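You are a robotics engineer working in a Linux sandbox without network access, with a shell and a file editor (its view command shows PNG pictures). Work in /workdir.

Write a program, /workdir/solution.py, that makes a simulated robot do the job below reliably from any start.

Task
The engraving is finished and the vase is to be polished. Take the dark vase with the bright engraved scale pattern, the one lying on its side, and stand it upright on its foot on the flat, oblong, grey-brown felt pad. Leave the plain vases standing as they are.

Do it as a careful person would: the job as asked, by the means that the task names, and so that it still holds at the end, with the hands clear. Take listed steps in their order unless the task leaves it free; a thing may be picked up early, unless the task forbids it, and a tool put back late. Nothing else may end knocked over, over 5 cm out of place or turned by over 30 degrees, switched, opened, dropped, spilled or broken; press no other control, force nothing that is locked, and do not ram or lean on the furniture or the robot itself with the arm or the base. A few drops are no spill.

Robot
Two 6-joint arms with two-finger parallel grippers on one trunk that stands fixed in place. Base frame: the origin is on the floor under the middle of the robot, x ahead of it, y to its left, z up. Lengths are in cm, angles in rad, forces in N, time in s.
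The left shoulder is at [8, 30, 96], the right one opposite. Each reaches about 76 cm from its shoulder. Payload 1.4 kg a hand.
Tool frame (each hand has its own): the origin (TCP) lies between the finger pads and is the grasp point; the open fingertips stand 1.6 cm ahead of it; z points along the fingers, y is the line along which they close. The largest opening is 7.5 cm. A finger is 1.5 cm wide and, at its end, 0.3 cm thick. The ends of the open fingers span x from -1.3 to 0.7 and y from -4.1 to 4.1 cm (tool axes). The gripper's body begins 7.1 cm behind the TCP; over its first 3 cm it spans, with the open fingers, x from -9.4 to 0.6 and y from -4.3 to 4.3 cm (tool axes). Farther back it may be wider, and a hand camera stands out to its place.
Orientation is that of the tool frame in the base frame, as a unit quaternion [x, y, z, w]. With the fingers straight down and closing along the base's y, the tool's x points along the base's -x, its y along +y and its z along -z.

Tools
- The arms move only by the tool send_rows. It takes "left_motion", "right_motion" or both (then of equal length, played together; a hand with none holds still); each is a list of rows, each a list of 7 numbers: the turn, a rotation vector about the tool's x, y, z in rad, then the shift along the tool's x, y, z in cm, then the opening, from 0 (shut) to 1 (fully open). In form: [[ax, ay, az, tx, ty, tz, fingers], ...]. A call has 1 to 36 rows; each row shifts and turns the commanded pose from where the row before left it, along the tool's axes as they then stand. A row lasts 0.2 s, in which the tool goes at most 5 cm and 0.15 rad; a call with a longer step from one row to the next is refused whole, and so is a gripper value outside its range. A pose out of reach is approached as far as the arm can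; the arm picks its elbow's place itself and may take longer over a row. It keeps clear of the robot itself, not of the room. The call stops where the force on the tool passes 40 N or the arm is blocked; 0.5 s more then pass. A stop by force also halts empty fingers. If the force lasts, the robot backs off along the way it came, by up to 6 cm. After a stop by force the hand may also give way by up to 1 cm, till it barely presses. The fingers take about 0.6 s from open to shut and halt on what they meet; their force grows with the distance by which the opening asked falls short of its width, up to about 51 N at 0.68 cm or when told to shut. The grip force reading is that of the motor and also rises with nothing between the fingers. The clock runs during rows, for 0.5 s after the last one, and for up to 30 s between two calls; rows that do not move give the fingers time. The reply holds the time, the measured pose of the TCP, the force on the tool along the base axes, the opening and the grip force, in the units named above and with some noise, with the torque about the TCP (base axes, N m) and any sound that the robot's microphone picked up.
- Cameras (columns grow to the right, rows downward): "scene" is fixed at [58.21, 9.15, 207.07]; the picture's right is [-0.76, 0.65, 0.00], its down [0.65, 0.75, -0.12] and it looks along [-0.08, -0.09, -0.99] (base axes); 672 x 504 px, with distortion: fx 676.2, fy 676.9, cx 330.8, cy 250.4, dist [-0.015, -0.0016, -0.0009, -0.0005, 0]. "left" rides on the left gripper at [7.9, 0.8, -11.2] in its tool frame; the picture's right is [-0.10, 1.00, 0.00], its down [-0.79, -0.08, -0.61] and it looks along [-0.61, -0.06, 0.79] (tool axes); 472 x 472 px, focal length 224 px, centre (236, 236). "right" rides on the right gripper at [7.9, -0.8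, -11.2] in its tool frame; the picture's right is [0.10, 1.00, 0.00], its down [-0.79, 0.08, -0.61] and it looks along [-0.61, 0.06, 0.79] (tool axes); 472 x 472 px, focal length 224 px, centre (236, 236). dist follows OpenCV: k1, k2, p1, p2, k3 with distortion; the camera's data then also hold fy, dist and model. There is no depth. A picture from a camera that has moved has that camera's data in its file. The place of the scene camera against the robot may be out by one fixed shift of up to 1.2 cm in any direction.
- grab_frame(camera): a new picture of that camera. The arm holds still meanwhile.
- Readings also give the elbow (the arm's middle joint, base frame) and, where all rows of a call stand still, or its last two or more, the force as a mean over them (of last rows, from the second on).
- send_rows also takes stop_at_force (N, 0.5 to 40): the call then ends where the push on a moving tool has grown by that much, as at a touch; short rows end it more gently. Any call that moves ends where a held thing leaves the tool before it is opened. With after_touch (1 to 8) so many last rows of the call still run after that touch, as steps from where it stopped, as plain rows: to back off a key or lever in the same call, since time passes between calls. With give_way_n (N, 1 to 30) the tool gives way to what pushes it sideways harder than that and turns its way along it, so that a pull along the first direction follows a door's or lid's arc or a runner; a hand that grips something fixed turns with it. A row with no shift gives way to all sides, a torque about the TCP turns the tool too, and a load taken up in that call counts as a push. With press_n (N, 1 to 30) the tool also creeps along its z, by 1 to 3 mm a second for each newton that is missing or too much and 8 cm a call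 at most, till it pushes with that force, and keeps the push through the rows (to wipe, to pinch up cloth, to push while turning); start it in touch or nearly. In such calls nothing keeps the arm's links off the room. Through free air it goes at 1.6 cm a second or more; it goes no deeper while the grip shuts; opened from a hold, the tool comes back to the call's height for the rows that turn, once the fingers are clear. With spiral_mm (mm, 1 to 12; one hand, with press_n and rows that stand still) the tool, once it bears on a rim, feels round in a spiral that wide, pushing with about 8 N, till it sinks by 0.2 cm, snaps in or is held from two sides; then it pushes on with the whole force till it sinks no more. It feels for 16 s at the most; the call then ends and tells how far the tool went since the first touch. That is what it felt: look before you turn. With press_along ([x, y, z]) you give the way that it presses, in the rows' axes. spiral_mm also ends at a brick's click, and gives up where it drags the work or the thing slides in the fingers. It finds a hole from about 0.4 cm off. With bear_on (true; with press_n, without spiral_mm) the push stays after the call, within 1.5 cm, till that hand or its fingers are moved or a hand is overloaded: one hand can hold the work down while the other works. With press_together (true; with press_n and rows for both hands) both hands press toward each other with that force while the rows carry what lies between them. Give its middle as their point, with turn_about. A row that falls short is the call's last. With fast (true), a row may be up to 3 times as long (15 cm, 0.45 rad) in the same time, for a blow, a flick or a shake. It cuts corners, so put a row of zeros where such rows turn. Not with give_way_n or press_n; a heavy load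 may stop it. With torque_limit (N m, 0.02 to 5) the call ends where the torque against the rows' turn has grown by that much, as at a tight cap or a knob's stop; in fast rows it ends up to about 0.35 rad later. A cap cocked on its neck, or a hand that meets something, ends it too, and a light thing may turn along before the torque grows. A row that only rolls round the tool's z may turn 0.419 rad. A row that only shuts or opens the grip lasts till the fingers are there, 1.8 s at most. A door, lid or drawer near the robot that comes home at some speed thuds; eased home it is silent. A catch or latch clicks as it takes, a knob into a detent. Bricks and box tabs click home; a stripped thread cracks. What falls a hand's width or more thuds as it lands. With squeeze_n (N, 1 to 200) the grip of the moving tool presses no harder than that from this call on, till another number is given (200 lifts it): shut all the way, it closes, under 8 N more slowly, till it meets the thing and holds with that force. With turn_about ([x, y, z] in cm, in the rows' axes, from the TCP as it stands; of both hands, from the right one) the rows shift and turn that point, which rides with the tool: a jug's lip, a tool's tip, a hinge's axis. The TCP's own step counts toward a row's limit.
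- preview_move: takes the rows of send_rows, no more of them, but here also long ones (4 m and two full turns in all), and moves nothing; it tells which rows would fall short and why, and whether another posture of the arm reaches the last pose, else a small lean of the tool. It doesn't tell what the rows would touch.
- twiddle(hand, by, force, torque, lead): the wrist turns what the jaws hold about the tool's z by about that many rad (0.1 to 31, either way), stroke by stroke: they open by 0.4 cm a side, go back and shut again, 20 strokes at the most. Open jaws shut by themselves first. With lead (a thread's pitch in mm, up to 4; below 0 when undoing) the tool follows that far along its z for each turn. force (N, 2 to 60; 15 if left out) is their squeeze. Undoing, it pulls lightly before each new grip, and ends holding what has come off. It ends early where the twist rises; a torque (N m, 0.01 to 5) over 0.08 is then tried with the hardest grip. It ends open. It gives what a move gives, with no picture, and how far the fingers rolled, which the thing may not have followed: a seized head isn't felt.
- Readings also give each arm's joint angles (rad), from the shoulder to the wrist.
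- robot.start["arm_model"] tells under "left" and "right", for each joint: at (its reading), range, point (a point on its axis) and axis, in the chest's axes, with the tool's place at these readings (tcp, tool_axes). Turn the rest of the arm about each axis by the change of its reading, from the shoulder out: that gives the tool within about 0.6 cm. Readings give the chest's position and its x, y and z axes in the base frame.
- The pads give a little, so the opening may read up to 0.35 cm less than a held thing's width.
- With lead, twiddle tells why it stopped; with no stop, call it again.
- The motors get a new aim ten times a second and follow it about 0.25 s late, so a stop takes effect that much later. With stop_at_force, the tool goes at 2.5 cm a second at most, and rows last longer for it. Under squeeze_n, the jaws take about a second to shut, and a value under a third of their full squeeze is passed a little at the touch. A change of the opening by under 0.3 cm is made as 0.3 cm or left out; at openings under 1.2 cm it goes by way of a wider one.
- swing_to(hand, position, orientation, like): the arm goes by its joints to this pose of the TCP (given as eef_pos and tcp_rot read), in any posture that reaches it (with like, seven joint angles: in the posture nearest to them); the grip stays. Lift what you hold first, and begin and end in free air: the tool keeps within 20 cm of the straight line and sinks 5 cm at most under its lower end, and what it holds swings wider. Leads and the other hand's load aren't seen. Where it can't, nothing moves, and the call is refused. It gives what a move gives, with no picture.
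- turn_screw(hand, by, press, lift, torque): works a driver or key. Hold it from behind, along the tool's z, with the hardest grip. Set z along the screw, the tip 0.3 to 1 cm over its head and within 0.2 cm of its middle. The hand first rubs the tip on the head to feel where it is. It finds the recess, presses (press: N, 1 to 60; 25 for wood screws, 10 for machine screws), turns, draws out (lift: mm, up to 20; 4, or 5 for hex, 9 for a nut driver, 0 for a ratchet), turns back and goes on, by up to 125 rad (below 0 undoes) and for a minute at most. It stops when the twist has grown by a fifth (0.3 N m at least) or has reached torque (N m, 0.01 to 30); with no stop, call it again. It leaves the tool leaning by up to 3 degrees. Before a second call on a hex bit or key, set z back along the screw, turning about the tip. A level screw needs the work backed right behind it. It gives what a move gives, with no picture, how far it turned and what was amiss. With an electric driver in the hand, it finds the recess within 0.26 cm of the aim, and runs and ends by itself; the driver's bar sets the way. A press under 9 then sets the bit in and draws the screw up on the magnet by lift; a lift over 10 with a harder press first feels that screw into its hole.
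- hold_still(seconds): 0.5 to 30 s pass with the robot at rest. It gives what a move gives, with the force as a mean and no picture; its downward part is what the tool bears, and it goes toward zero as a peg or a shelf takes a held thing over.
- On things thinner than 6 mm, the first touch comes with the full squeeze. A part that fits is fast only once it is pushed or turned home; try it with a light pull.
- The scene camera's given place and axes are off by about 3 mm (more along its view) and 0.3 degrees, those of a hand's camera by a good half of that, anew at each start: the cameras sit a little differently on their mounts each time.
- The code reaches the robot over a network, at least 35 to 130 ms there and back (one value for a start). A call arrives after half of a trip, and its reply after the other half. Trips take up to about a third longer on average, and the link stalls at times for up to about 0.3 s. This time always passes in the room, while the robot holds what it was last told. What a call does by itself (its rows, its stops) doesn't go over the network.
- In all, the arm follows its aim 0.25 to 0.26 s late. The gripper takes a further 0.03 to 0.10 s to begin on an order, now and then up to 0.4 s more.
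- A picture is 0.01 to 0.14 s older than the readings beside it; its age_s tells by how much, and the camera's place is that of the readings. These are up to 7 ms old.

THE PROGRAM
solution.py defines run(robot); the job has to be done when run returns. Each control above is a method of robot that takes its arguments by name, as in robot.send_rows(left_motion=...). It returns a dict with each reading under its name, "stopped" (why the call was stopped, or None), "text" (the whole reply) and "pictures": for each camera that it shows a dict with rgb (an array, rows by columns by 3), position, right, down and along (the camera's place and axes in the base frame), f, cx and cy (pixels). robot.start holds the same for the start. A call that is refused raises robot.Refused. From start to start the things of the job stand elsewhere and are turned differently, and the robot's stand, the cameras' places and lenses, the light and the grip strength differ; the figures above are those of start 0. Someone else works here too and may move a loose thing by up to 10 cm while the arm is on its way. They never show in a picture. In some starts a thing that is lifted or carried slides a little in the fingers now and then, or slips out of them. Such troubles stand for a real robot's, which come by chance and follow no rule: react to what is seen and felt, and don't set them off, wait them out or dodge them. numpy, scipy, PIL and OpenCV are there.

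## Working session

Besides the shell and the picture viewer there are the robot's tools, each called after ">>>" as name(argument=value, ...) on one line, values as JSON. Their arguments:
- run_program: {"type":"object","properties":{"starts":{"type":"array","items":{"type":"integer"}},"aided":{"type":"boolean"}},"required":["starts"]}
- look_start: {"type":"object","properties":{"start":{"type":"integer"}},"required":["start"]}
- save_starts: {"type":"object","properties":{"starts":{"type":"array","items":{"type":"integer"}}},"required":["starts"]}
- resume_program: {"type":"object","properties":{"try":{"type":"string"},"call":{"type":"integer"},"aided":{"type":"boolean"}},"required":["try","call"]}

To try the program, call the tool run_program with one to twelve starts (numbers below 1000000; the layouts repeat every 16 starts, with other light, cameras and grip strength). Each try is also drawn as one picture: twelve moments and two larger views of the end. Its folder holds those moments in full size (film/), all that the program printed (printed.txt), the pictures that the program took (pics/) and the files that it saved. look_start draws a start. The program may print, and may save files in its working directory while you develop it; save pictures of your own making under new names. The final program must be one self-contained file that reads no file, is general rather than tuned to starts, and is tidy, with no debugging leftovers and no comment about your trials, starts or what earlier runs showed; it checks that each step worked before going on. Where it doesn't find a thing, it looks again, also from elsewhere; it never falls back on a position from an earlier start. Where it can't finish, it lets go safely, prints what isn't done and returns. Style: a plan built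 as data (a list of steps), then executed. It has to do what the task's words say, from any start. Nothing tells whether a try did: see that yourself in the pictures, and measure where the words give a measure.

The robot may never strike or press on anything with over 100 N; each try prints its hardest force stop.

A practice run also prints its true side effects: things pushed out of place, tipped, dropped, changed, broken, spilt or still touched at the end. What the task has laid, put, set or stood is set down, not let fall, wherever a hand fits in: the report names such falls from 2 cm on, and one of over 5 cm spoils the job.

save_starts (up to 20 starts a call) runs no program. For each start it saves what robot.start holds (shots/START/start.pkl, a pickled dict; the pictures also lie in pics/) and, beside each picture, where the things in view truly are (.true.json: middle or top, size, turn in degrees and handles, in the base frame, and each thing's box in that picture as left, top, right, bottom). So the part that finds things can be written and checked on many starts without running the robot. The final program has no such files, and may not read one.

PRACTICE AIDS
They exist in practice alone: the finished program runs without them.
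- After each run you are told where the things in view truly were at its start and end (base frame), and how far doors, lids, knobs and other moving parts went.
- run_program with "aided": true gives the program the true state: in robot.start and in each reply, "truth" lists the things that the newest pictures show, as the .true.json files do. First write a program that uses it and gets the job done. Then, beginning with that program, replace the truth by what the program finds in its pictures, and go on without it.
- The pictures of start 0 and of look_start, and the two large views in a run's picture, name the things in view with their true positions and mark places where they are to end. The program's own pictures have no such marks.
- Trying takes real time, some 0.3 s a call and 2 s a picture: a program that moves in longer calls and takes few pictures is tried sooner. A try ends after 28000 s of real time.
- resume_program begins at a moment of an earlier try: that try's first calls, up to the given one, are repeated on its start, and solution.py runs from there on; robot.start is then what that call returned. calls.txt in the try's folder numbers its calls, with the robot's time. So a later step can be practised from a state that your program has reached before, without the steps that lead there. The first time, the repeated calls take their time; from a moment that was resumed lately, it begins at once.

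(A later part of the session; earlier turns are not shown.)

View /workdir/pics/h0.png

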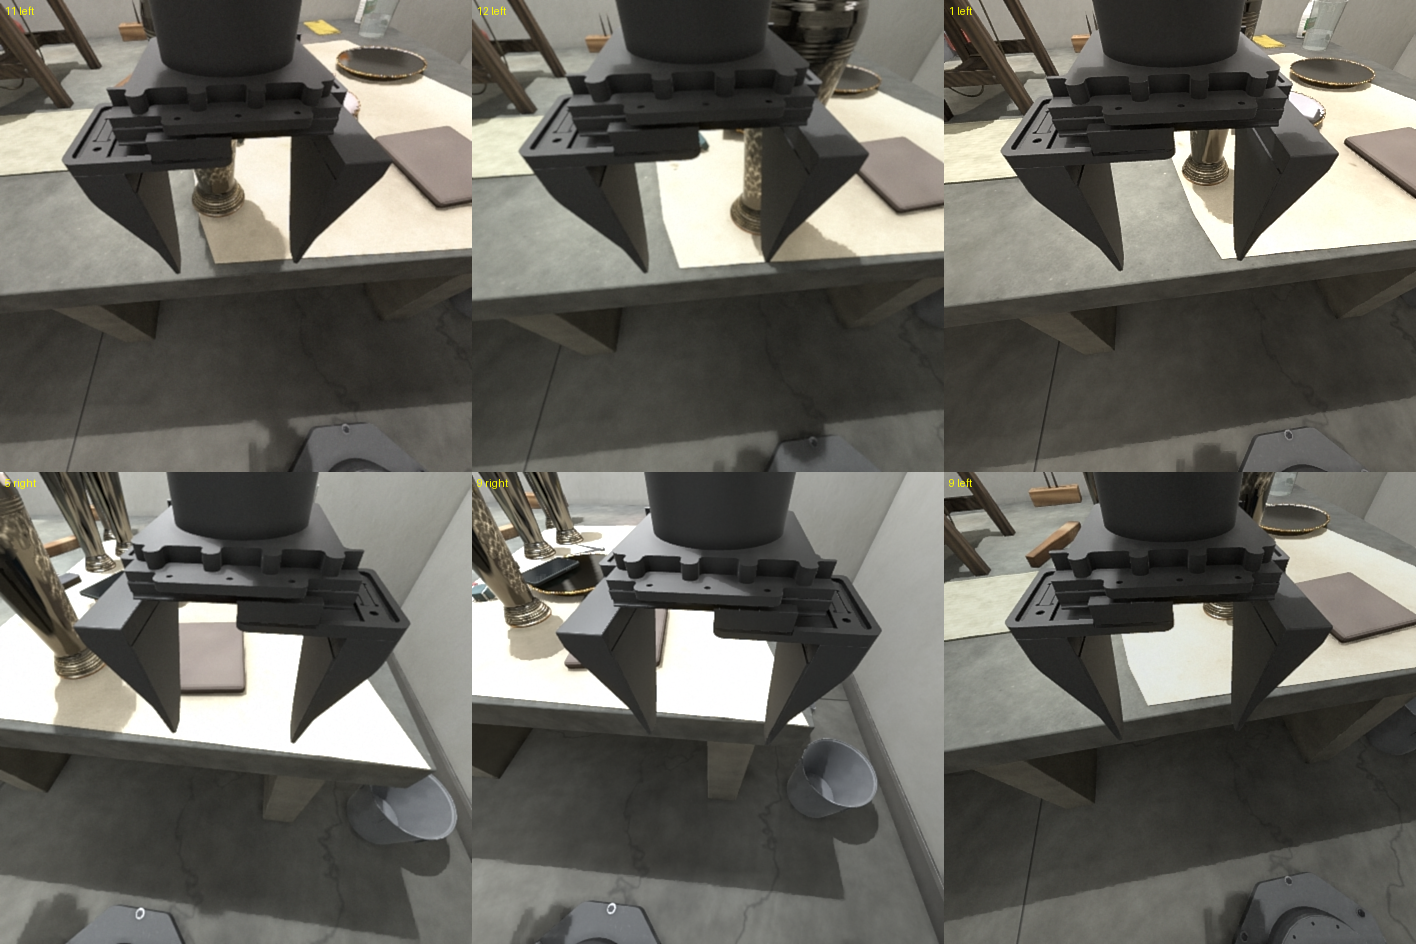

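```bash
mkdir -p /workdir/dev; cd /workdir; cat > dev/kin.py <<'EOF'
import numpy as np
from scipy.spatial.transform import Rotation as Rot
from scipy.optimize import least_squares

def tool_axes(yaw, pitch=0.0, roll=0.0):
    """tool z heads along yaw, pitched down by pitch; roll about z"""
    z = np.array([np.cos(yaw)*np.cos(pitch), np.sin(yaw)*np.cos(pitch), -np.sin(pitch)])
    y = np.array([-np.sin(yaw), np.cos(yaw), 0.0])
    return np.column_stack([np.cross(y, z), y, z]) @ Rot.from_rotvec([0, 0, roll]).as_matrix()

class Model:
    def __init__(s, start, side):
        m = start['arm_model'][side]
        s.at = np.array(m['at']); s.rng = np.array(m['range'])
        c = np.array(start['chest position'])
        s.pt = np.array(m['point']) + c; s.ax = np.array(m['axis'])
        s.tcp = np.array(m['tcp']) + c; s.R0 = np.array(m['tool_axes']).T
        s.free = [i for i in range(7) if np.linalg.norm(s.ax[i]) > .5]
    def fk(s, q, pts=False):
        R = np.eye(3); t = np.zeros(3); P=[]
        for i in s.free:
            P.append(R @ s.pt[i] + t)
            Ri = Rot.from_rotvec(s.ax[i]/np.linalg.norm(s.ax[i])*(q[i]-s.at[i])).as_matrix()
            t = R @ (s.pt[i] - Ri @ s.pt[i]) + t; R = R @ Ri
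        if pts: return R @ s.tcp + t, R @ s.R0, np.array(P)
        return R @ s.tcp + t, R @ s.R0
    def ik(s, p, R, q0=None):
        q0 = s.at.copy() if q0 is None else np.array(q0, float)
        def full(x):
            q = np.zeros(7); q[s.free] = x; return q
        def f(x):
            a, b = s.fk(full(x))
            return np.r_[a - p, 30*Rot.from_matrix(b @ R.T).as_rotvec()]
        lo, hi = s.rng[s.free].T
        r = least_squares(f, np.clip(q0[s.free], lo+1e-3, hi-1e-3), bounds=(lo, hi))
        return full(r.x), np.linalg.norm(r.fun)
EOF
cat > dev/t1.py <<'EOF'
import pickle,sys; sys.path.insert(0,'dev')
from kin import *
np.set_printoptions(precision=2,suppress=True,linewidth=150)
s=pickle.load(open('shots/0/start.pkl','rb'))
M=Model(s,'left')
for z in (80,90,100,106,112):
  for r in (25,30,35,40,45,50,60,70,73,75,76,77,78):
    q,e=M.ik(np.array([6+r,30,z]),tool_axes(0))
    print(z,r,q,round(e,2))
EOF
python3 dev/t1.py
```

```text
80 25 [ 0.    0.32  0.    3.05 -1.54  1.57  0.  ] 12.18
80 30 [ 0.    0.29  0.    3.05 -1.54  1.57  0.  ] 9.83
80 35 [ 0.    0.46  0.    2.87 -1.54  1.57  0.  ] 8.64
80 40 [ 0.    0.63  0.    2.67 -1.54  1.57  0.  ] 7.05
80 45 [ 0.    0.78  0.    2.47 -1.54  1.57  0.  ] 5.15
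80 50 [ 0.    0.91  0.    2.27 -1.54  1.57  0.  ] 2.98
80 60 [ 0.    1.12  0.    1.84 -1.4   1.57 -0.  ] 0.0
80 70 [ 0.    1.35  0.    1.23 -1.    1.57 -0.  ] 0.0
80 73 [ 0.    1.46  0.    0.95 -0.85  1.57 -0.  ] 0.0
80 75 [ 0.    1.58  0.    0.69 -0.7   1.57 -0.  ] 0.0
80 76 [ 0.    1.69  0.    0.47 -0.58  1.57 -0.  ] 0.0
80 77 [ 0.    1.79  0.    0.24 -0.46  1.57 -0.  ] 0.65
80 78 [ 0.    1.79  0.    0.24 -0.46  1.57 -0.  ] 1.62
90 25 [ 0.   -1.28  0.    3.05 -0.04  1.57  0.  ] 7.95
90 30 [ 0.    0.12  0.    3.05 -1.54  1.57  0.  ] 4.77
90 35 [ 0.    0.16  0.    3.01 -1.54  1.57  0.  ] 2.42
90 40 [ 0.    0.34  0.    2.81 -1.54  1.57  0.  ] 1.63
90 45 [ 0.    0.49  0.    2.62 -1.54  1.57 -0.  ] 0.41
90 50 [ 0.    0.59  0.    2.42 -1.44  1.57 -0.  ] 0.0
90 60 [ 0.    0.79  0.    1.94 -1.17  1.57 -0.  ] 0.0
90 70 [ 0.    1.07  0.    1.34 -0.84  1.57 -0.  ] 0.0
90 73 [ 0.    1.19  0.    1.09 -0.71  1.57 -0.  ] 0.0
90 75 [ 0.    1.29  0.    0.88 -0.6   1.57 -0.  ] 0.0
90 76 [ 0.    1.36  0.    0.74 -0.53  1.57 -0.  ] 0.0
90 77 [ 0.    1.45  0.    0.55 -0.43  1.57 -0.  ] 0.0
90 78 [ 0.    1.6   0.    0.24 -0.27  1.57 -0.  ] 0.37
100 25 [ 0.   -1.39  0.    3.05 -0.09  1.57 -0.  ] 0.03
100 30 [ 0.   -0.83  0.    3.02 -0.63  1.57 -0.  ] 0.0
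100 35 [ 0.   -0.42  0.    2.9  -0.91  1.57 -0.  ] 0.0
100 40 [ 0.   -0.15  0.    2.74 -1.02  1.57 -0.  ] 0.0
100 45 [ 0.    0.05  0.    2.56 -1.03  1.57 -0.  ] 0.0
100 50 [ 0.    0.22  0.    2.35 -1.    1.57 -0.  ] 0.0
100 60 [ 0.    0.53  0.    1.89 -0.85  1.57 -0.  ] 0.0
100 70 [ 0.    0.87  0.    1.28 -0.59  1.57 -0.  ] 0.0
100 73 [ 0.    1.01  0.    1.02 -0.46  1.57 -0.  ] 0.0
100 75 [ 0.    1.13  0.    0.79 -0.35  1.57 -0.  ] 0.0
100 76 [ 0.    1.22  0.    0.63 -0.27  1.57 -0.  ] 0.0
100 77 [ 0.    1.41  0.    0.24 -0.08  1.57 -0.  ] 0.03
100 78 [ 0.    1.41  0.    0.24 -0.09  1.57 -0.  ] 0.98
106 25 [ 0.   -1.28  0.    2.82  0.04  1.57 -0.  ] 0.0
106 30 [ 0.   -0.93  0.    2.8  -0.29  1.57 -0.  ] 0.0
106 35 [ 0.   -0.61  0.    2.71 -0.53  1.57 -0.  ] 0.0
106 40 [ 0.   -0.35  0.    2.59 -0.67  1.57 -0.  ] 0.0
106 45 [ 0.   -0.13  0.    2.42 -0.73  1.57 -0.  ] 0.0
106 50 [ 0.    0.07  0.    2.24 -0.73  1.57 -0.  ] 0.0
106 60 [ 0.    0.42  0.    1.79 -0.64  1.57 -0.  ] 0.0
106 70 [ 0.    0.81  0.    1.16 -0.4   1.57 -0.  ] 0.0
106 73 [ 0.    0.97  0.    0.87 -0.26  1.57 -0.  ] 0.0
106 75 [ 0.    1.14  0.    0.54 -0.11  1.57 -0.  ] 0.0
106 76 [ 0.    1.29  0.    0.24  0.03  1.57 -0.  ] 0.35
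106 77 [ 0.    1.3   0.    0.24  0.02  1.57 -0.  ] 1.26
106 78 [ 0.    1.31  0.    0.24 -0.    1.57 -0.  ] 2.18
112 25 [ 0.   -1.16  0.    2.57  0.16  1.57 -0.  ] 0.0
112 30 [ 0.   -0.91  0.    2.55 -0.07  1.57 -0.  ] 0.0
112 35 [ 0.   -0.66  0.    2.49 -0.26  1.57 -0.  ] 0.0
112 40 [ 0.   -0.43  0.    2.38 -0.38  1.57 -0.  ] 0.0
112 45 [ 0.   -0.22  0.    2.24 -0.46  1.57 -0.  ] 0.0
112 50 [ 0.   -0.02  0.    2.07 -0.48  1.57 -0.  ] 0.0
112 60 [ 0.    0.35  0.    1.63 -0.41  1.57 -0.  ] 0.0
112 70 [ 0.    0.79  0.    0.94 -0.17  1.57 -0.  ] 0.0
112 73 [ 0.    1.04  0.    0.5   0.04  1.57 -0.  ] 0.0
112 75 [ 0.    1.18  0.    0.24  0.13  1.57 -0.  ] 1.3
112 76 [ 0.    1.19  0.    0.24  0.11  1.57 -0.  ] 2.16
112 77 [ 0.    1.2   0.    0.24  0.09  1.57 -0.  ] 3.02
112 78 [ 0.    1.21  0.    0.24  0.07  1.57 -0.  ] 3.89
```

```bash
cd /workdir; cat dev/kin.py > solution.py; cat >> solution.py <<'EOF'

import pickle
LOG=[]
def keep(tag, r):
    LOG.append((tag, r)); print('---', tag); print(r.get('text'))
    return r
def run(robot):
    np.set_printoptions(precision=2,suppress=True,linewidth=150)
    s = robot.start
    print([m for m in dir(robot) if not m.startswith('_')])
    print(s.get('truth'))
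    M = {h: Model(s, h) for h in ('left','right')}
    def swing(h, p, R):
        q, e = M[h].ik(np.array(p,float), R)
        print('ik', q, e)
        return keep('swing', robot.swing_to(hand=h, position=[float(x) for x in p], orientation=[float(x) for x in Rot.from_matrix(R).as_quat()], like=[float(x) for x in q]))
    def grab(h):
        return keep('grab '+h, robot.grab_frame(camera=h))
    v = np.array([59.8,16.4])
    for h, by in (('right',-30),('left',30)):
        b = np.array([6,by]); d = v-b; yaw = np.arctan2(d[1], d[0]); u = d/np.linalg.norm(d)
        swing(h, [*(b+u*30), 106], tool_axes(yaw)); grab(h)
        swing(h, [*(b+u*36), 106], tool_axes(yaw, 0.35)); grab(h)
        swing(h, [*(b+u*36), 100], tool_axes(yaw, 0.0, 1.5)); grab(h)
        for yw in (-0.8, 0, 0.8):
            u2=np.array([np.cos(yw),np.sin(yw)])
            swing(h, [*(b+u2*30), 112], tool_axes(yw, 0.7)); grab(h)
        swing(h, [*(b+u*42), 104], tool_axes(yaw)); grab(h)
        r=keep('rows', robot.send_rows(**{h+'_motion':[[0,0,0,0,0,0,1]]}))
        print(list(r['pictures'].keys()))
        r=keep('rows', robot.send_rows(**{h+'_motion':[[0,0,0,0,0,0,1]]}))
        r=keep('rows', robot.send_rows(**{h+'_motion':[[0,0,0,0,0,-2,1]]*3}))
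        r=keep('rows', robot.send_rows(**{h+'_motion':[[0,0,0,0,0,2,1]]*3}))
        keep('hold', robot.hold_still(seconds=1))
        if h=='right':
            swing(h, [*(b+u*30), 106], tool_axes(yaw))
    grab('scene')
    pickle.dump(LOG, open('log.pkl','wb'))
EOF
```

```text
(no output)
```

>>> run_program(starts=[0], aided=true)

```text
start 0: the program ran to its end; ended at 32 s after 40 calls; force stops 0; side effects: none; picture: runs/003_start0/film.png
truly, at the start (base frame, cm): engraved vase middle [59.8, 16.4, 92.3], turned -58.0 degrees; felt pad middle [65.1, -14.8, 73.1]; earphone case ring middle [75.1, 24.9, 72.9], turned to -0.0 degrees (shut 0.0, open 75.0); earphone case middle [78.3, 25.3, 73.2], turned -162.0 degrees; earphone case lid middle [79.2, 22.8, 73.7], turned to 28.0 degrees (shut 0.0, open 100.0)
truly, at the end (base frame, cm): engraved vase middle [59.8, 16.4, 92.3], turned -58.0 degrees; felt pad middle [65.1, -14.8, 73.1]; earphone case ring middle [75.1, 24.9, 72.9], turned to -0.0 degrees (shut 0.0, open 75.0); earphone case middle [78.3, 25.3, 73.2], turned -162.0 degrees; earphone case lid middle [79.2, 22.8, 73.7], turned to 28.0 degrees (shut 0.0, open 100.0)
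truly, parts that move: earphone case ring turns from 0 (shut) to 75 (open) degrees: -0 at the start, -0 to -0 on the way, -0 at the end; earphone case lid turns from 0 (shut) to 100 (open) degrees: 28 at the start, 28 to 28 on the way, 28 at the end
.0, 0.01, 96.0]
chest axes: [[1.0, 0.0, 0.0], [0.0, 1.0, 0.0], [0.0, 0.0, 1.0]]
--- rows
t: 29.6
left_eef_pos: [41.19, 21.23, 104.18]
left_tcp_rot: [0.082, 0.7, -0.089, 0.703]
left_wrist_force: [3.2, -0.7, 0.1]
left_wrist_torque: [-0.08, -0.01, 0.05]
left_gripper_width: 7.5
left_gripper_force: 0.0
left_joint angles: [0.246, -0.497, 0.0, 2.749, -0.686, 1.576, 0.009]
left_elbow: [-4.3, 32.59, 119.19]
right_eef_pos: [28.8, -10.36, 106.46]
right_tcp_rot: [-0.245, 0.659, 0.251, 0.665]
right_wrist_force: [2.5, 0.3, 0.6]
right_wrist_torque: [0.05, -0.03, 0.04]
right_gripper_width: 7.5
right_gripper_force: 0.0
right_joint angles: [0.705, -0.932, 0.0, 2.789, -0.298, 1.56, 0.005]
right_elbow: [-8.59, -42.4, 111.8]
left joints allow a turn about the tool's z of: [1.92, -1.92]
chest position: [-0.0, 0.01, 96.0]
chest axes: [[1.0, 0.0, 0.0], [0.0, 1.0, 0.0], [0.0, 0.0, 1.0]]
--- rows
t: 30.7
left_eef_pos: [46.59, 19.81, 103.84]
left_tcp_rot: [0.084, 0.703, -0.089, 0.7]
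left_wrist_force: [-6.2, 2.0, -1.1]
left_wrist_torque: [-0.07, -0.09, 0.02]
left_gripper_width: 7.5
left_gripper_force: 0.2
left_joint angles: [0.244, -0.209, 0.0, 2.585, -0.801, 1.571, 0.009]
left_elbow: [2.63, 30.81, 121.81]
right_eef_pos: [28.8, -10.34, 106.48]
right_tcp_rot: [-0.245, 0.659, 0.251, 0.665]
right_wrist_force: [2.6, -0.6, 1.2]
right_wrist_torque: [0.08, 0.01, 0.01]
right_gripper_width: 7.5
right_gripper_force: 0.1
right_joint angles: [0.705, -0.932, 0.0, 2.789, -0.298, 1.56, 0.005]
right_elbow: [-8.59, -42.4, 111.8]
left joints allow a turn about the tool's z of: [1.92, -1.92]
chest position: [-0.0, 0.01, 96.0]
chest axes: [[1.0, 0.0, 0.0], [0.0, 1.0, 0.0], [0.0, 0.0, 1.0]]
--- hold
t: 32.3
left_eef_pos: [46.61, 19.85, 103.87]
left_tcp_rot: [0.083, 0.703, -0.089, 0.701]
left_wrist_force: [-4.2, 1.8, -0.3]
left_mean force: [-3.62, 0.85, -0.12]
left_wrist_torque: [-0.04, 0.0, 0.06]
left_gripper_width: 7.5
left_gripper_force: 0.2
left_joint angles: [0.244, -0.209, 0.0, 2.583, -0.801, 1.571, 0.009]
left_elbow: [2.63, 30.81, 121.81]
right_eef_pos: [28.8, -10.33, 106.47]
right_tcp_rot: [-0.245, 0.659, 0.251, 0.665]
right_wrist_force: [0.9, -1.1, 1.3]
right_mean force: [2.0, -0.1, 1.25]
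right_wrist_torque: [0.07, 0.03, 0.02]
right_gripper_width: 7.5
right_gripper_force: 0.0
right_joint angles: [0.705, -0.932, 0.0, 2.789, -0.298, 1.56, 0.005]
right_elbow: [-8.59, -42.4, 111.8]
chest position: [-0.0, 0.01, 96.0]
chest axes: [[1.0, 0.0, 0.0], [0.0, 1.0, 0.0], [0.0, 0.0, 1.0]]
--- grab scene
taken
```

```bash
cd /workdir; ls runs/003_start0 runs/003_start0/pics; cat runs/003_start0/calls.txt | cut -c1-200; head -c 1500 runs/003_start0/printed.txt; grep -E "^---|right_eef|right_tcp|^ik|right_joint" runs/003_start0/printed.txt | head -90
```

```text
runs/003_start0:
calls.txt
film
film.png
log.pkl
pics
printed.txt
solution.py

runs/003_start0/pics:
000_left.json
000_left.png
000_right.json
000_right.png
000_scene.json
000_scene.png
002_right.json
002_right.png
004_right.json
004_right.png
006_right.json
006_right.png
009_right.json
009_right.png
011_right.json
011_right.png
013_right.json
013_right.png
015_right.json
015_right.png
025_left.json
025_left.png
027_left.json
027_left.png
029_left.json
029_left.png
032_left.json
032_left.png
034_left.json
034_left.png
036_left.json
036_left.png
038_left.json
038_left.png
045_scene.json
045_scene.png
1 1.7 s swing_to
2 1.7 s grab_frame
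3 2.8 s swing_to
4 2.8 s grab_frame
5 4.1 s swing_to
6 4.2 s grab_frame
7 5.9 s swing_to
8 5.9 s grab_frame
9 7.2 s swing_to
10 7.2 s grab_frame
11 8.5 s swing_to
12 8.6 s grab_frame
13 10.0 s swing_to
14 10.1 s grab_frame
15 10.9 s send_rows
16 11.7 s send_rows
17 13.0 s send_rows
18 14.2 s send_rows
19 15.7 s hold_still
20 16.9 s swing_to
21 18.6 s swing_to
22 18.7 s grab_frame
23 19.8 s swing_to
24 19.8 s grab_frame
25 21.1 s swing_to
26 21.1 s grab_frame
27 22.7 s swing_to
28 22.7 s grab_frame
29 24.0 s swing_to
30 24.1 s grab_frame
31 25.4 s swing_to
32 25.4 s grab_frame
33 26.9 s swing_to
34 26.9 s grab_frame
35 27.7 s send_rows
36 28.4 s send_rows
37 29.6 s send_rows
38 30.7 s send_rows
39 32.3 s hold_still
40 32.3 s grab_frame
['Refused', 'start']
[{'name': 'engraved vase', 'centre': [59.8, 16.4, 92.3], 'size': [9.8, 9.6, 40.4], 'yaw': -58.0, 'tilt': 0, 'foot_top_z': [72.1, 112.5]}, {'name': 'felt pad', 'centre': [65.1, -14.8, 73.1], 'corners': [[75.5, -21.9, 73.1], [73.7, -5.6, 73.1], [54.6, -7.8, 73.1], [56.4, -24.1, 73.1]], 'top_z': 74.0}, {'name': 'earphone case ring', 'centre': [75.1, 24.9, 72.9], 'moves': 'turns', 'axis': [-0.31, 0.95, 0.0], 'pivot': [75.6, 25.1, 72.9], 'now': -0.0, 'shut_open': [0.0, 75.0]}, {'name': 'earphone case', 'centre': [78.3, 25.3, 73.2], 'size': [5.2, 3.5, 2.2], 'yaw': -162.0, 'tilt': 0, 'foot_top_z': [72.1, 74.3]}, {'name': 'earphone case lid', 'centre': [79.2, 22.8, 73.7], 'handles': [[79.3, 22.1, 73.9]], 'moves': 'turns', 'axis': [-0.95, -0.31, 0.0], 'pivot': [78.8, 23.6, 73.8], 'now': 28.0, 'shut_open': [0.0, 100.0]}]
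ik [ 0.71 -0.93  0.    2.8  -0.29  1.57  0.  ] 3.332836114482301e-10
--- swing
t: 1.7
left_eef_pos: [39.87, 29.9, 88.48]
left_tcp_rot: [0.006, 1.0, 0.003, 0.004]
left_wrist_force: [0.0, -0.9, -0.1]
left_wrist_torque: [-0.03, -0.01, -0.04]
left_gripper_width: 7.5
left_gripper_force: 0.2
left_joint angles: [0.007, 0.466, 0.0, 1.628, 1.038, 1.578, -0.005]
left_elbow: [19.9, 29.89, 119.59]
right_eef_pos: [28.79, -10.44, 106.29]
right_tcp_rot: [-0.245, 0.664, 0.248, 0.662]
right_wrist_force: [1.3, -0.6, 2.6]
right_wrist_torque: [-0.03, 0.07, 0.03]
right_gripper_width: 7.5
right_gripper_force: 0.1
right_joint angles: [0.703, -0.932, 0.0, 2.784, -0.281, 1ik [ 0.71 -0.93  0.    2.8  -0.29  1.57  0.  ] 3.332836114482301e-10
--- swing
right_eef_pos: [28.79, -10.44, 106.29]
right_tcp_rot: [-0.245, 0.664, 0.248, 0.662]
right_joint angles: [0.703, -0.932, 0.0, 2.784, -0.281, 1.56, 0.007]
--- grab right
ik [ 0.71 -0.48  0.    2.33  0.07  1.57  0.  ] 2.6725121794932267e-14
--- swing
right_eef_pos: [33.18, -6.62, 105.77]
right_tcp_rot: [-0.286, 0.768, 0.198, 0.538]
right_joint angles: [0.71, -0.49, 0.0, 2.346, 0.065, 1.571, -0.003]
--- grab right
ik [ 0.49 -0.07  0.    2.94 -1.3   1.35  1.5 ] 2.610056379862592e-12
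--- swing
right_eef_pos: [33.43, -6.33, 100.39]
right_tcp_rot: [0.271, 0.649, 0.634, 0.321]
right_joint angles: [0.496, -0.075, 0.0, 2.932, -1.299, 1.358, 1.499]
--- grab right
ik [-0.8  -0.41  0.    1.78  0.89  1.57 -0.  ] 5.89546059770082e-10
--- swing
right_eef_pos: [27.08, -51.65, 111.67]
right_tcp_rot: [0.355, 0.835, -0.163, 0.388]
right_joint angles: [-0.798, -0.403, 0.0, 1.794, 0.88, 1.574, 0.005]
--- grab right
ik [-0.   -0.41  0.    1.78  0.89  1.57 -0.  ] 6.179598747808706e-11
--- swing
right_eef_pos: [36.29, -30.0, 111.72]
right_tcp_rot: [-0.002, 0.907, 0.0, 0.42]
right_joint angles: [0.0, -0.398, 0.0, 1.789, 0.881, 1.567, -0.003]
--- grab right
ik [ 0.8  -0.41  0.    1.78  0.89  1.57 -0.  ] 2.4563147282179875e-10
--- swing
right_eef_pos: [26.9, -8.51, 111.9]
right_tcp_rot: [-0.355, 0.835, 0.165, 0.388]
right_joint angles: [0.796, -0.408, 0.0, 1.789, 0.89, 1.566, -0.003]
--- grab right
ik [ 0.71 -0.21  0.    2.58 -0.8   1.57  0.  ] 2.0803938387648854e-13
--- swing
right_eef_pos: [37.8, -2.32, 104.68]
right_tcp_rot: [-0.244, 0.661, 0.25, 0.664]
right_joint angles: [0.716, -0.213, 0.0, 2.562, -0.787, 1.574, 0.007]
--- grab right
--- rows
right_eef_pos: [37.77, -2.49, 104.4]
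right_tcp_rot: [-0.244, 0.663, 0.249, 0.663]
right_joint angles: [0.714, -0.213, 0.0, 2.567, -0.785, 1.571, 0.007]
--- rows
right_eef_pos: [37.77, -2.49, 104.4]
right_tcp_rot: [-0.244, 0.663, 0.249, 0.662]
right_joint angles: [0.712, -0.213, 0.0, 2.569, -0.785, 1.571, 0.007]
--- rows
right_eef_pos: [33.43, -6.33, 104.31]
right_tcp_rot: [-0.244, 0.659, 0.25, 0.666]
right_joint angles: [0.71, -0.501, 0.0, 2.752, -0.695, 1.567, 0.005]
--- rows
right_eef_pos: [37.5, -2.72, 103.56]
right_tcp_rot: [-0.246, 0.668, 0.246, 0.658]
right_joint angles: [0.714, -0.213, 0.0, 2.59, -0.794, 1.573, 0.005]
--- hold
right_eef_pos: [37.5, -2.72, 103.57]
right_tcp_rot: [-0.246, 0.668, 0.247, 0.658]
right_joint angles: [0.714, -0.213, 0.0, 2.59, -0.794, 1.573, 0.005]
ik [ 0.71 -0.93  0.    2.8  -0.29  1.57  0.  ] 3.332836114482301e-10
--- swing
right_eef_pos: [28.84, -10.38, 106.59]
right_tcp_rot: [-0.244, 0.658, 0.251, 0.666]
right_joint angles: [0.703, -0.93, 0.0, 2.787, -0.3, 1.559, 0.005]
ik [ 0.25 -0.93  0.    2.8  -0.29  1.57 -0.  ] 7.588617179955965e-14
--- swing
right_eef_pos: [28.83, -10.38, 106.56]
right_tcp_rot: [-0.244, 0.659, 0.251, 0.666]
right_joint angles: [0.703, -0.93, 0.0, 2.787, -0.298, 1.56, 0.005]
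--- grab left
ik [ 0.25 -0.48  0.    2.33  0.07  1.57  0.  ] 4.6194681991383657e-14
--- swing
right_eef_pos: [28.83, -10.38, 106.55]
right_tcp_rot: [-0.244, 0.659, 0.251, 0.666]
right_joint angles: [0.703, -0.93, 0.0, 2.787, -0.298, 1.56, 0.005]
--- grab left
ik [ 0.47 -0.07  0.    2.94 -1.3   1.79 -1.5 ] 4.465841889234304e-13
--- swing
right_eef_pos: [28.82, -10.38, 106.54]
right_tcp_rot: [-0.244, 0.659, 0.251, 0.666]
right_joint angles: [0.703, -0.93, 0.0, 2.787, -0.298, 1.56, 0.005]
--- grab left
ik [ 0.8  -0.41  0.    1.78  0.89  1.57  0.  ] 2.1180192312901532e-10
--- swing
right_eef_pos: [28.81, -10.36, 106.51]
right_tcp_rot: [-0.244, 0.659, 0.251, 0.666]
right_joint angles: [0.705, -0.93, 0.0, 2.787, -0.298, 1.56, 0.005]
```

View /workdir/runs/003_start0/film.png

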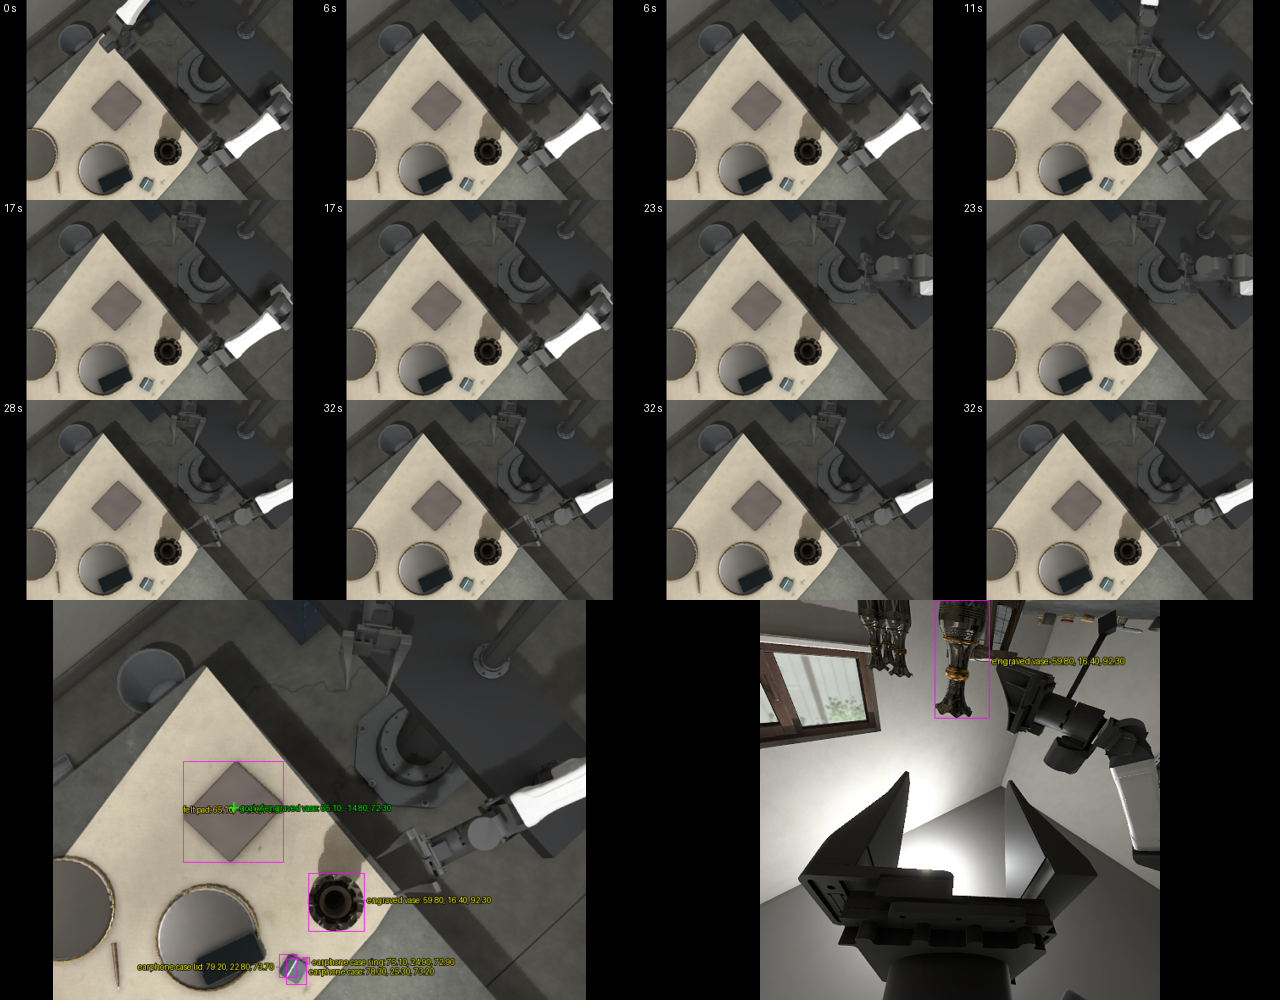

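```bash
cd /workdir; cat > dev/mont.py <<'EOF'
import sys
from PIL import Image, ImageDraw
out=sys.argv[1]; fs=sys.argv[2:]
n=len(fs); cols=3 if n>4 else min(n,2); rows=(n+cols-1)//cols
ims=[Image.open(f).convert('RGB') for f in fs]
w=max(i.width for i in ims); h=max(i.height for i in ims)
W=Image.new('RGB',(w*cols,h*rows))
for j,(f,im) in enumerate(zip(fs,ims)):
    if im.width==472: im=im.rotate(180)
    ImageDraw.Draw(im).text((5,5),f[-30:],fill=(255,255,0))
    W.paste(im,((j%cols)*w,(j//cols)*h))
W.save(out)
EOF
P=runs/003_start0/pics; python3 dev/mont.py pics/a.png $P/00[2469]_right.png $P/01[13]_right.png;  python3 dev/mont.py pics/b.png $P/02[79]_left.png $P/03[2468]_left.png
```

```text
(no output)
```

View /workdir/pics/a.png

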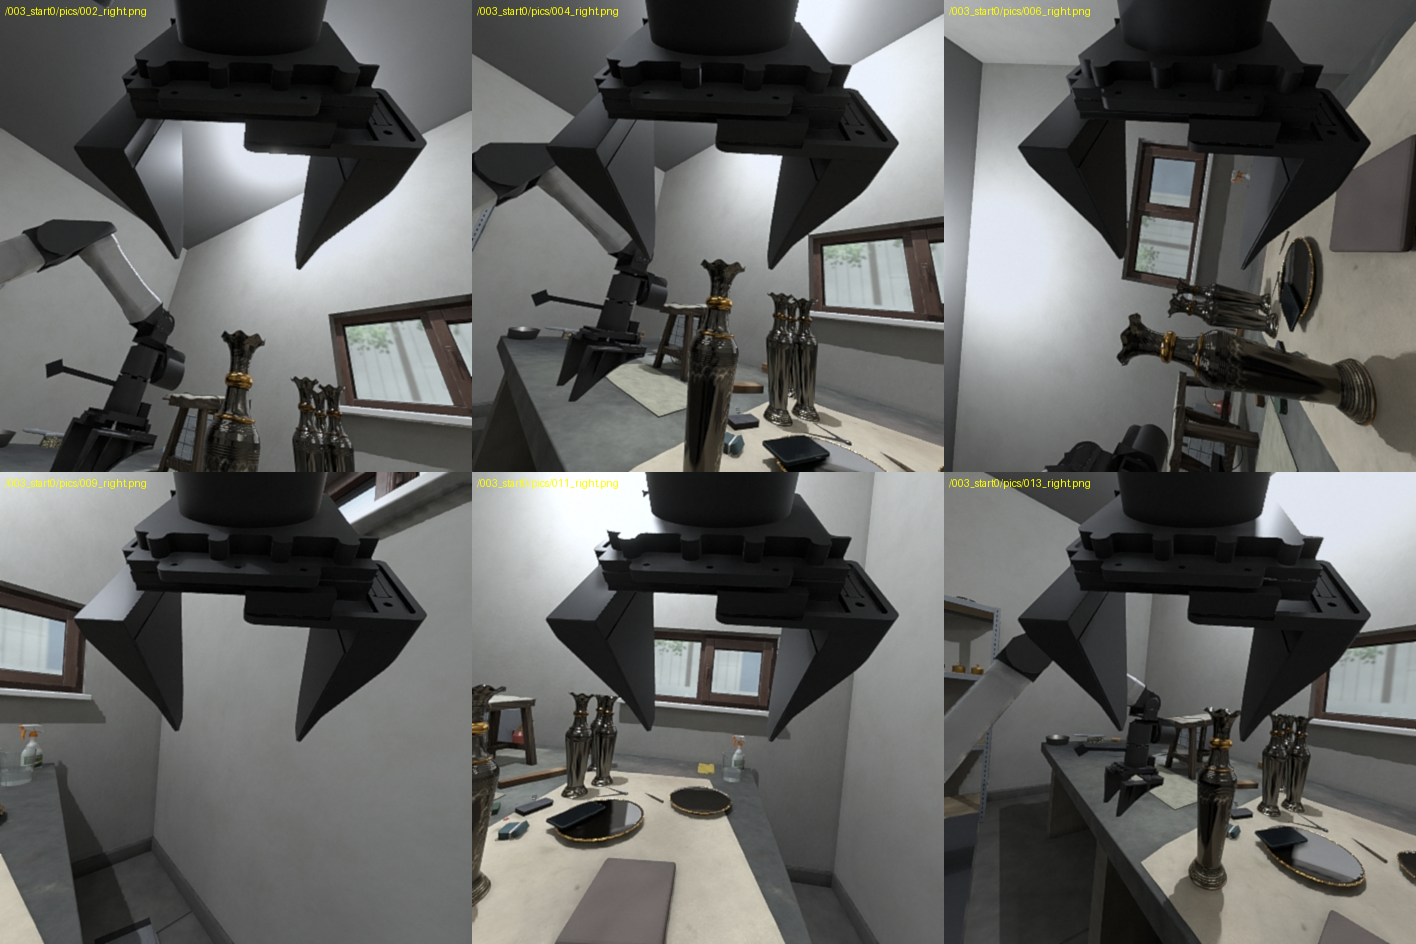

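View /workdir/pics/b.png

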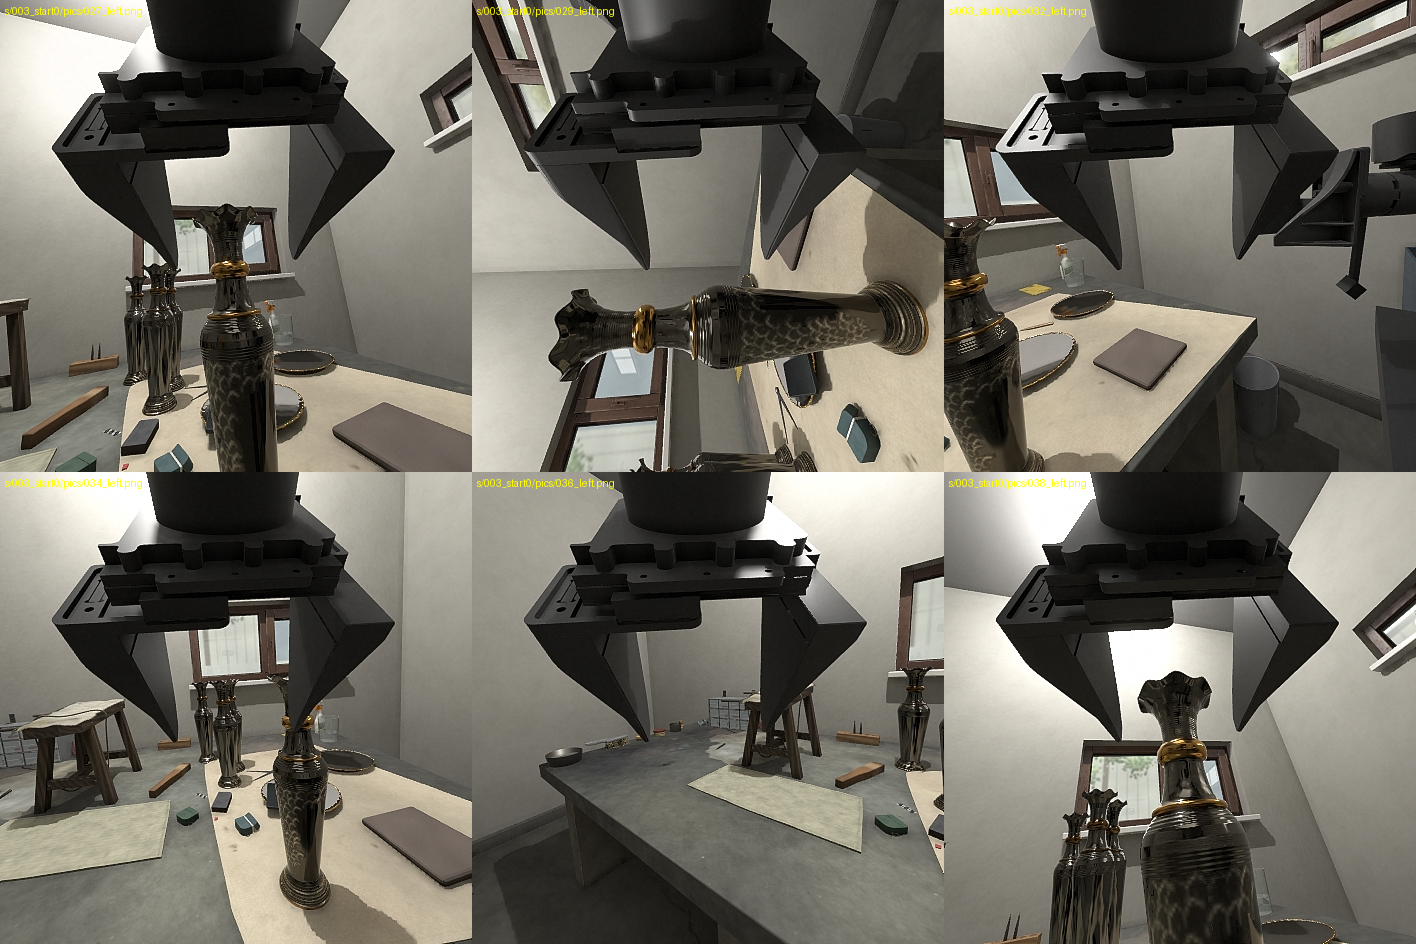

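```bash
cd /workdir; cat > dev/prof.py <<'EOF'
import pickle,sys,json,cv2; sys.path.insert(0,'dev')
from kin import *
np.set_printoptions(precision=2,suppress=True,linewidth=150)
def load(f):
    c=json.load(open(f+'.json')); c['rgb']=cv2.imread(f+'.png')[:,:,::-1]
    for k in('position','right','down','along'): c[k]=np.array(c[k])
    return c
def proj(c,P):
    d=P-c['position']; z=d@c['along']
    return np.stack([c['cx']+c['f']*(d@c['right'])/z, c['cy']+c['f']*(d@c['down'])/z],-1)
v=np.array([59.8,16.4,0])
outs=[]
for n in ['029_left','038_left','027_left','006_right']:
    c=load('runs/003_start0/pics/'+n)
    d=v-c['position']; d[2]=0; print(n,c['position'],np.linalg.norm(d)); d/=np.linalg.norm(d); s=np.array([d[1],-d[0],0])
    S=22
    a,z=np.meshgrid(np.arange(-8,8,1/S),np.arange(117,68,-1/S))
    P=v+a[...,None]*s+z[...,None]*np.array([0,0,1])
    uv=proj(c,P).astype(np.float32)
    im=cv2.remap(np.ascontiguousarray(c['rgb']),uv[...,0]-.5,uv[...,1]-.5,cv2.INTER_CUBIC)
    im=(255*(im/255.)**.7).astype(np.uint8)
    for zz in range(70,117,2):
        y=int((117-zz)*S); cv2.line(im,(0,y),(25,y),(255,255,0)); cv2.putText(im,str(zz),(26,y+4),0,.4,(255,255,0))
    for aa in range(-7,8):
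        x=int((aa+8)*S); cv2.line(im,(x,0),(x,15 if aa else 1200),(0,255,255))
    outs.append(im)
cv2.imwrite('pics/a.png',np.hstack(outs)[:,:,::-1])
EOF
python3 dev/prof.py
```

```text
029_left [ 32.1   31.6  100.36] 31.596360549911438
038_left [36.17 23.19 96.48] 24.58619531363077
027_left [ 28.3   25.1  102.33] 32.67935127875093
006_right [19.82 -7.64 98.97] 46.65106644011474
```

View /workdir/pics/a.png

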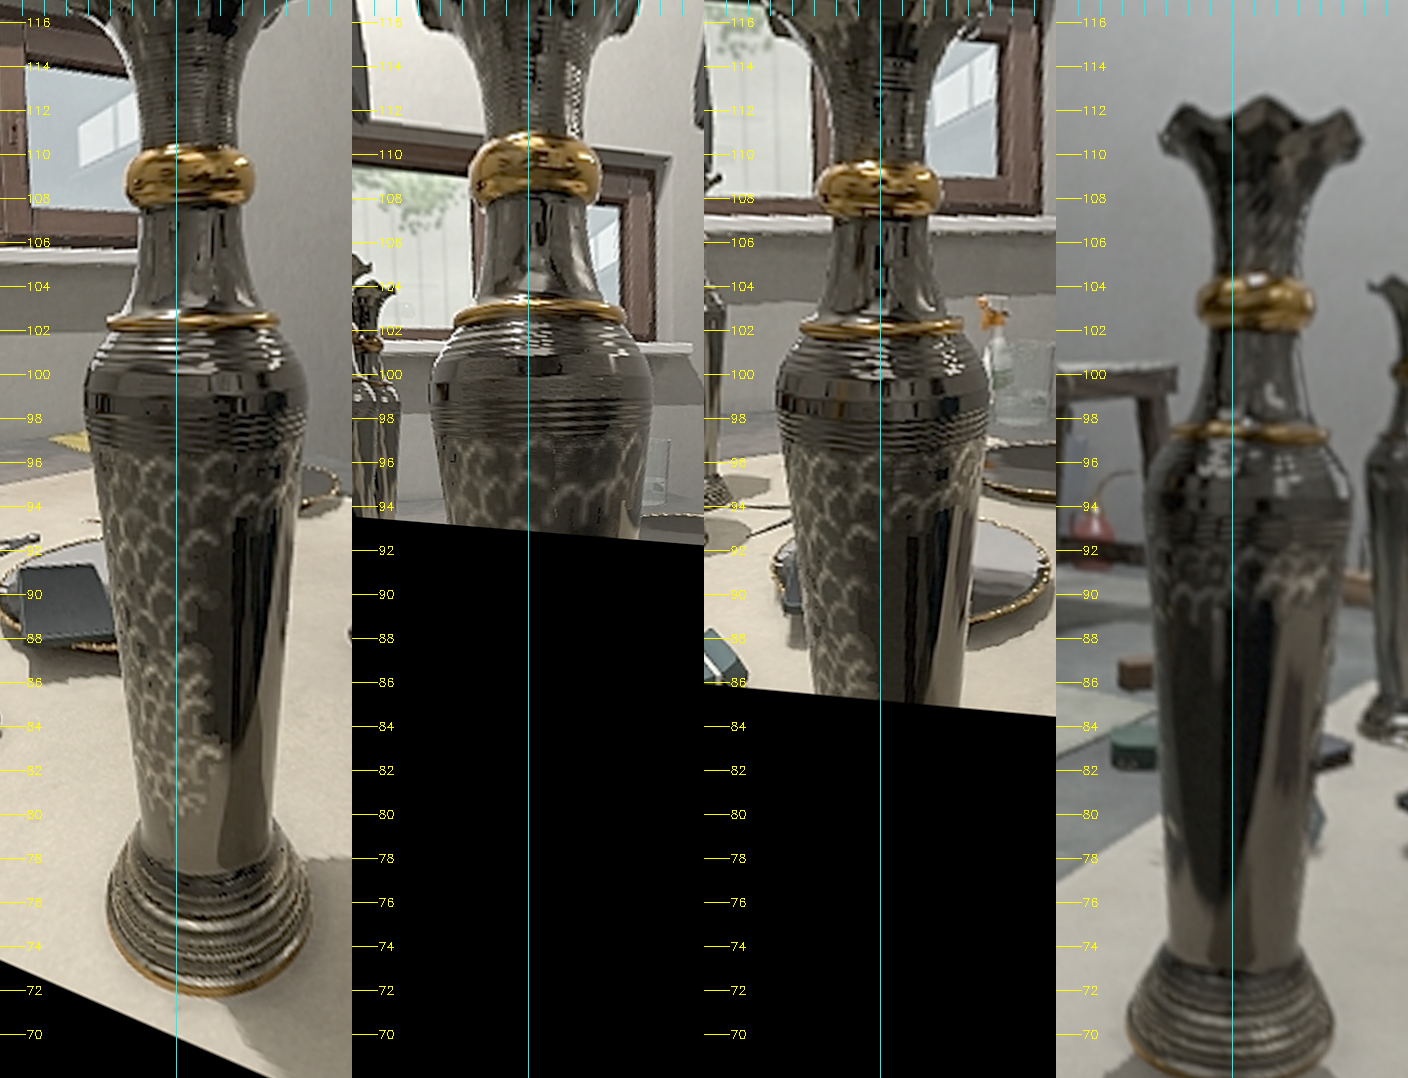

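```bash
cd /workdir; cat > dev/ov.py <<'EOF'
import pickle,sys,json,cv2; sys.path.insert(0,'dev')
from kin import *
def load(f):
    c=json.load(open(f+'.json')); c['rgb']=cv2.imread(f+'.png')[:,:,::-1]
    for k in('position','right','down','along'): c[k]=np.array(c[k])
    return c
def proj(c,P):
    d=P-c['position']; z=d@c['along']
    return np.stack([c['cx']+c['f']*(d@c['right'])/z, c['cy']+c['f']*(d@c['down'])/z],-1)
pts=np.array([[75.5, -21.9, 74], [73.7, -5.6, 74], [54.6, -7.8, 74], [56.4, -24.1, 74],[59.8,16.4,72.1],[59.8,16.4,112.5],[59.8,16.4,104],[78.3,25.3,73.2]])
outs=[]
for f in ['runs/003_start0/pics/032_left','runs/003_start0/pics/034_left','runs/003_start0/pics/013_right','shots/0/pics/000_left']:
    c=load(f); im=cv2.resize(np.ascontiguousarray(c['rgb']),None,fx=1.5,fy=1.5,interpolation=cv2.INTER_CUBIC)
    for u,v in proj(c,pts): cv2.circle(im,(int(u*1.5),int(v*1.5)),3,(255,0,0),-1)
    outs.append(im[::-1,::-1])
cv2.imwrite('pics/a.png',np.vstack([np.hstack(outs[:2]),np.hstack(outs[2:])])[:,:,::-1])
EOF
python3 dev/ov.py; cat runs/003_start0/pics/038_left.json
```

```text
{"position": [36.17, 23.19, 96.48], "right": [0.2342, 0.9682, 0.0877], "down": [-0.6209, 0.0796, 0.7798], "along": [0.7481, -0.2372, 0.6198], "f": 223.6, "cx": 236.0, "cy": 236.0, "age_s": 0.05}
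```

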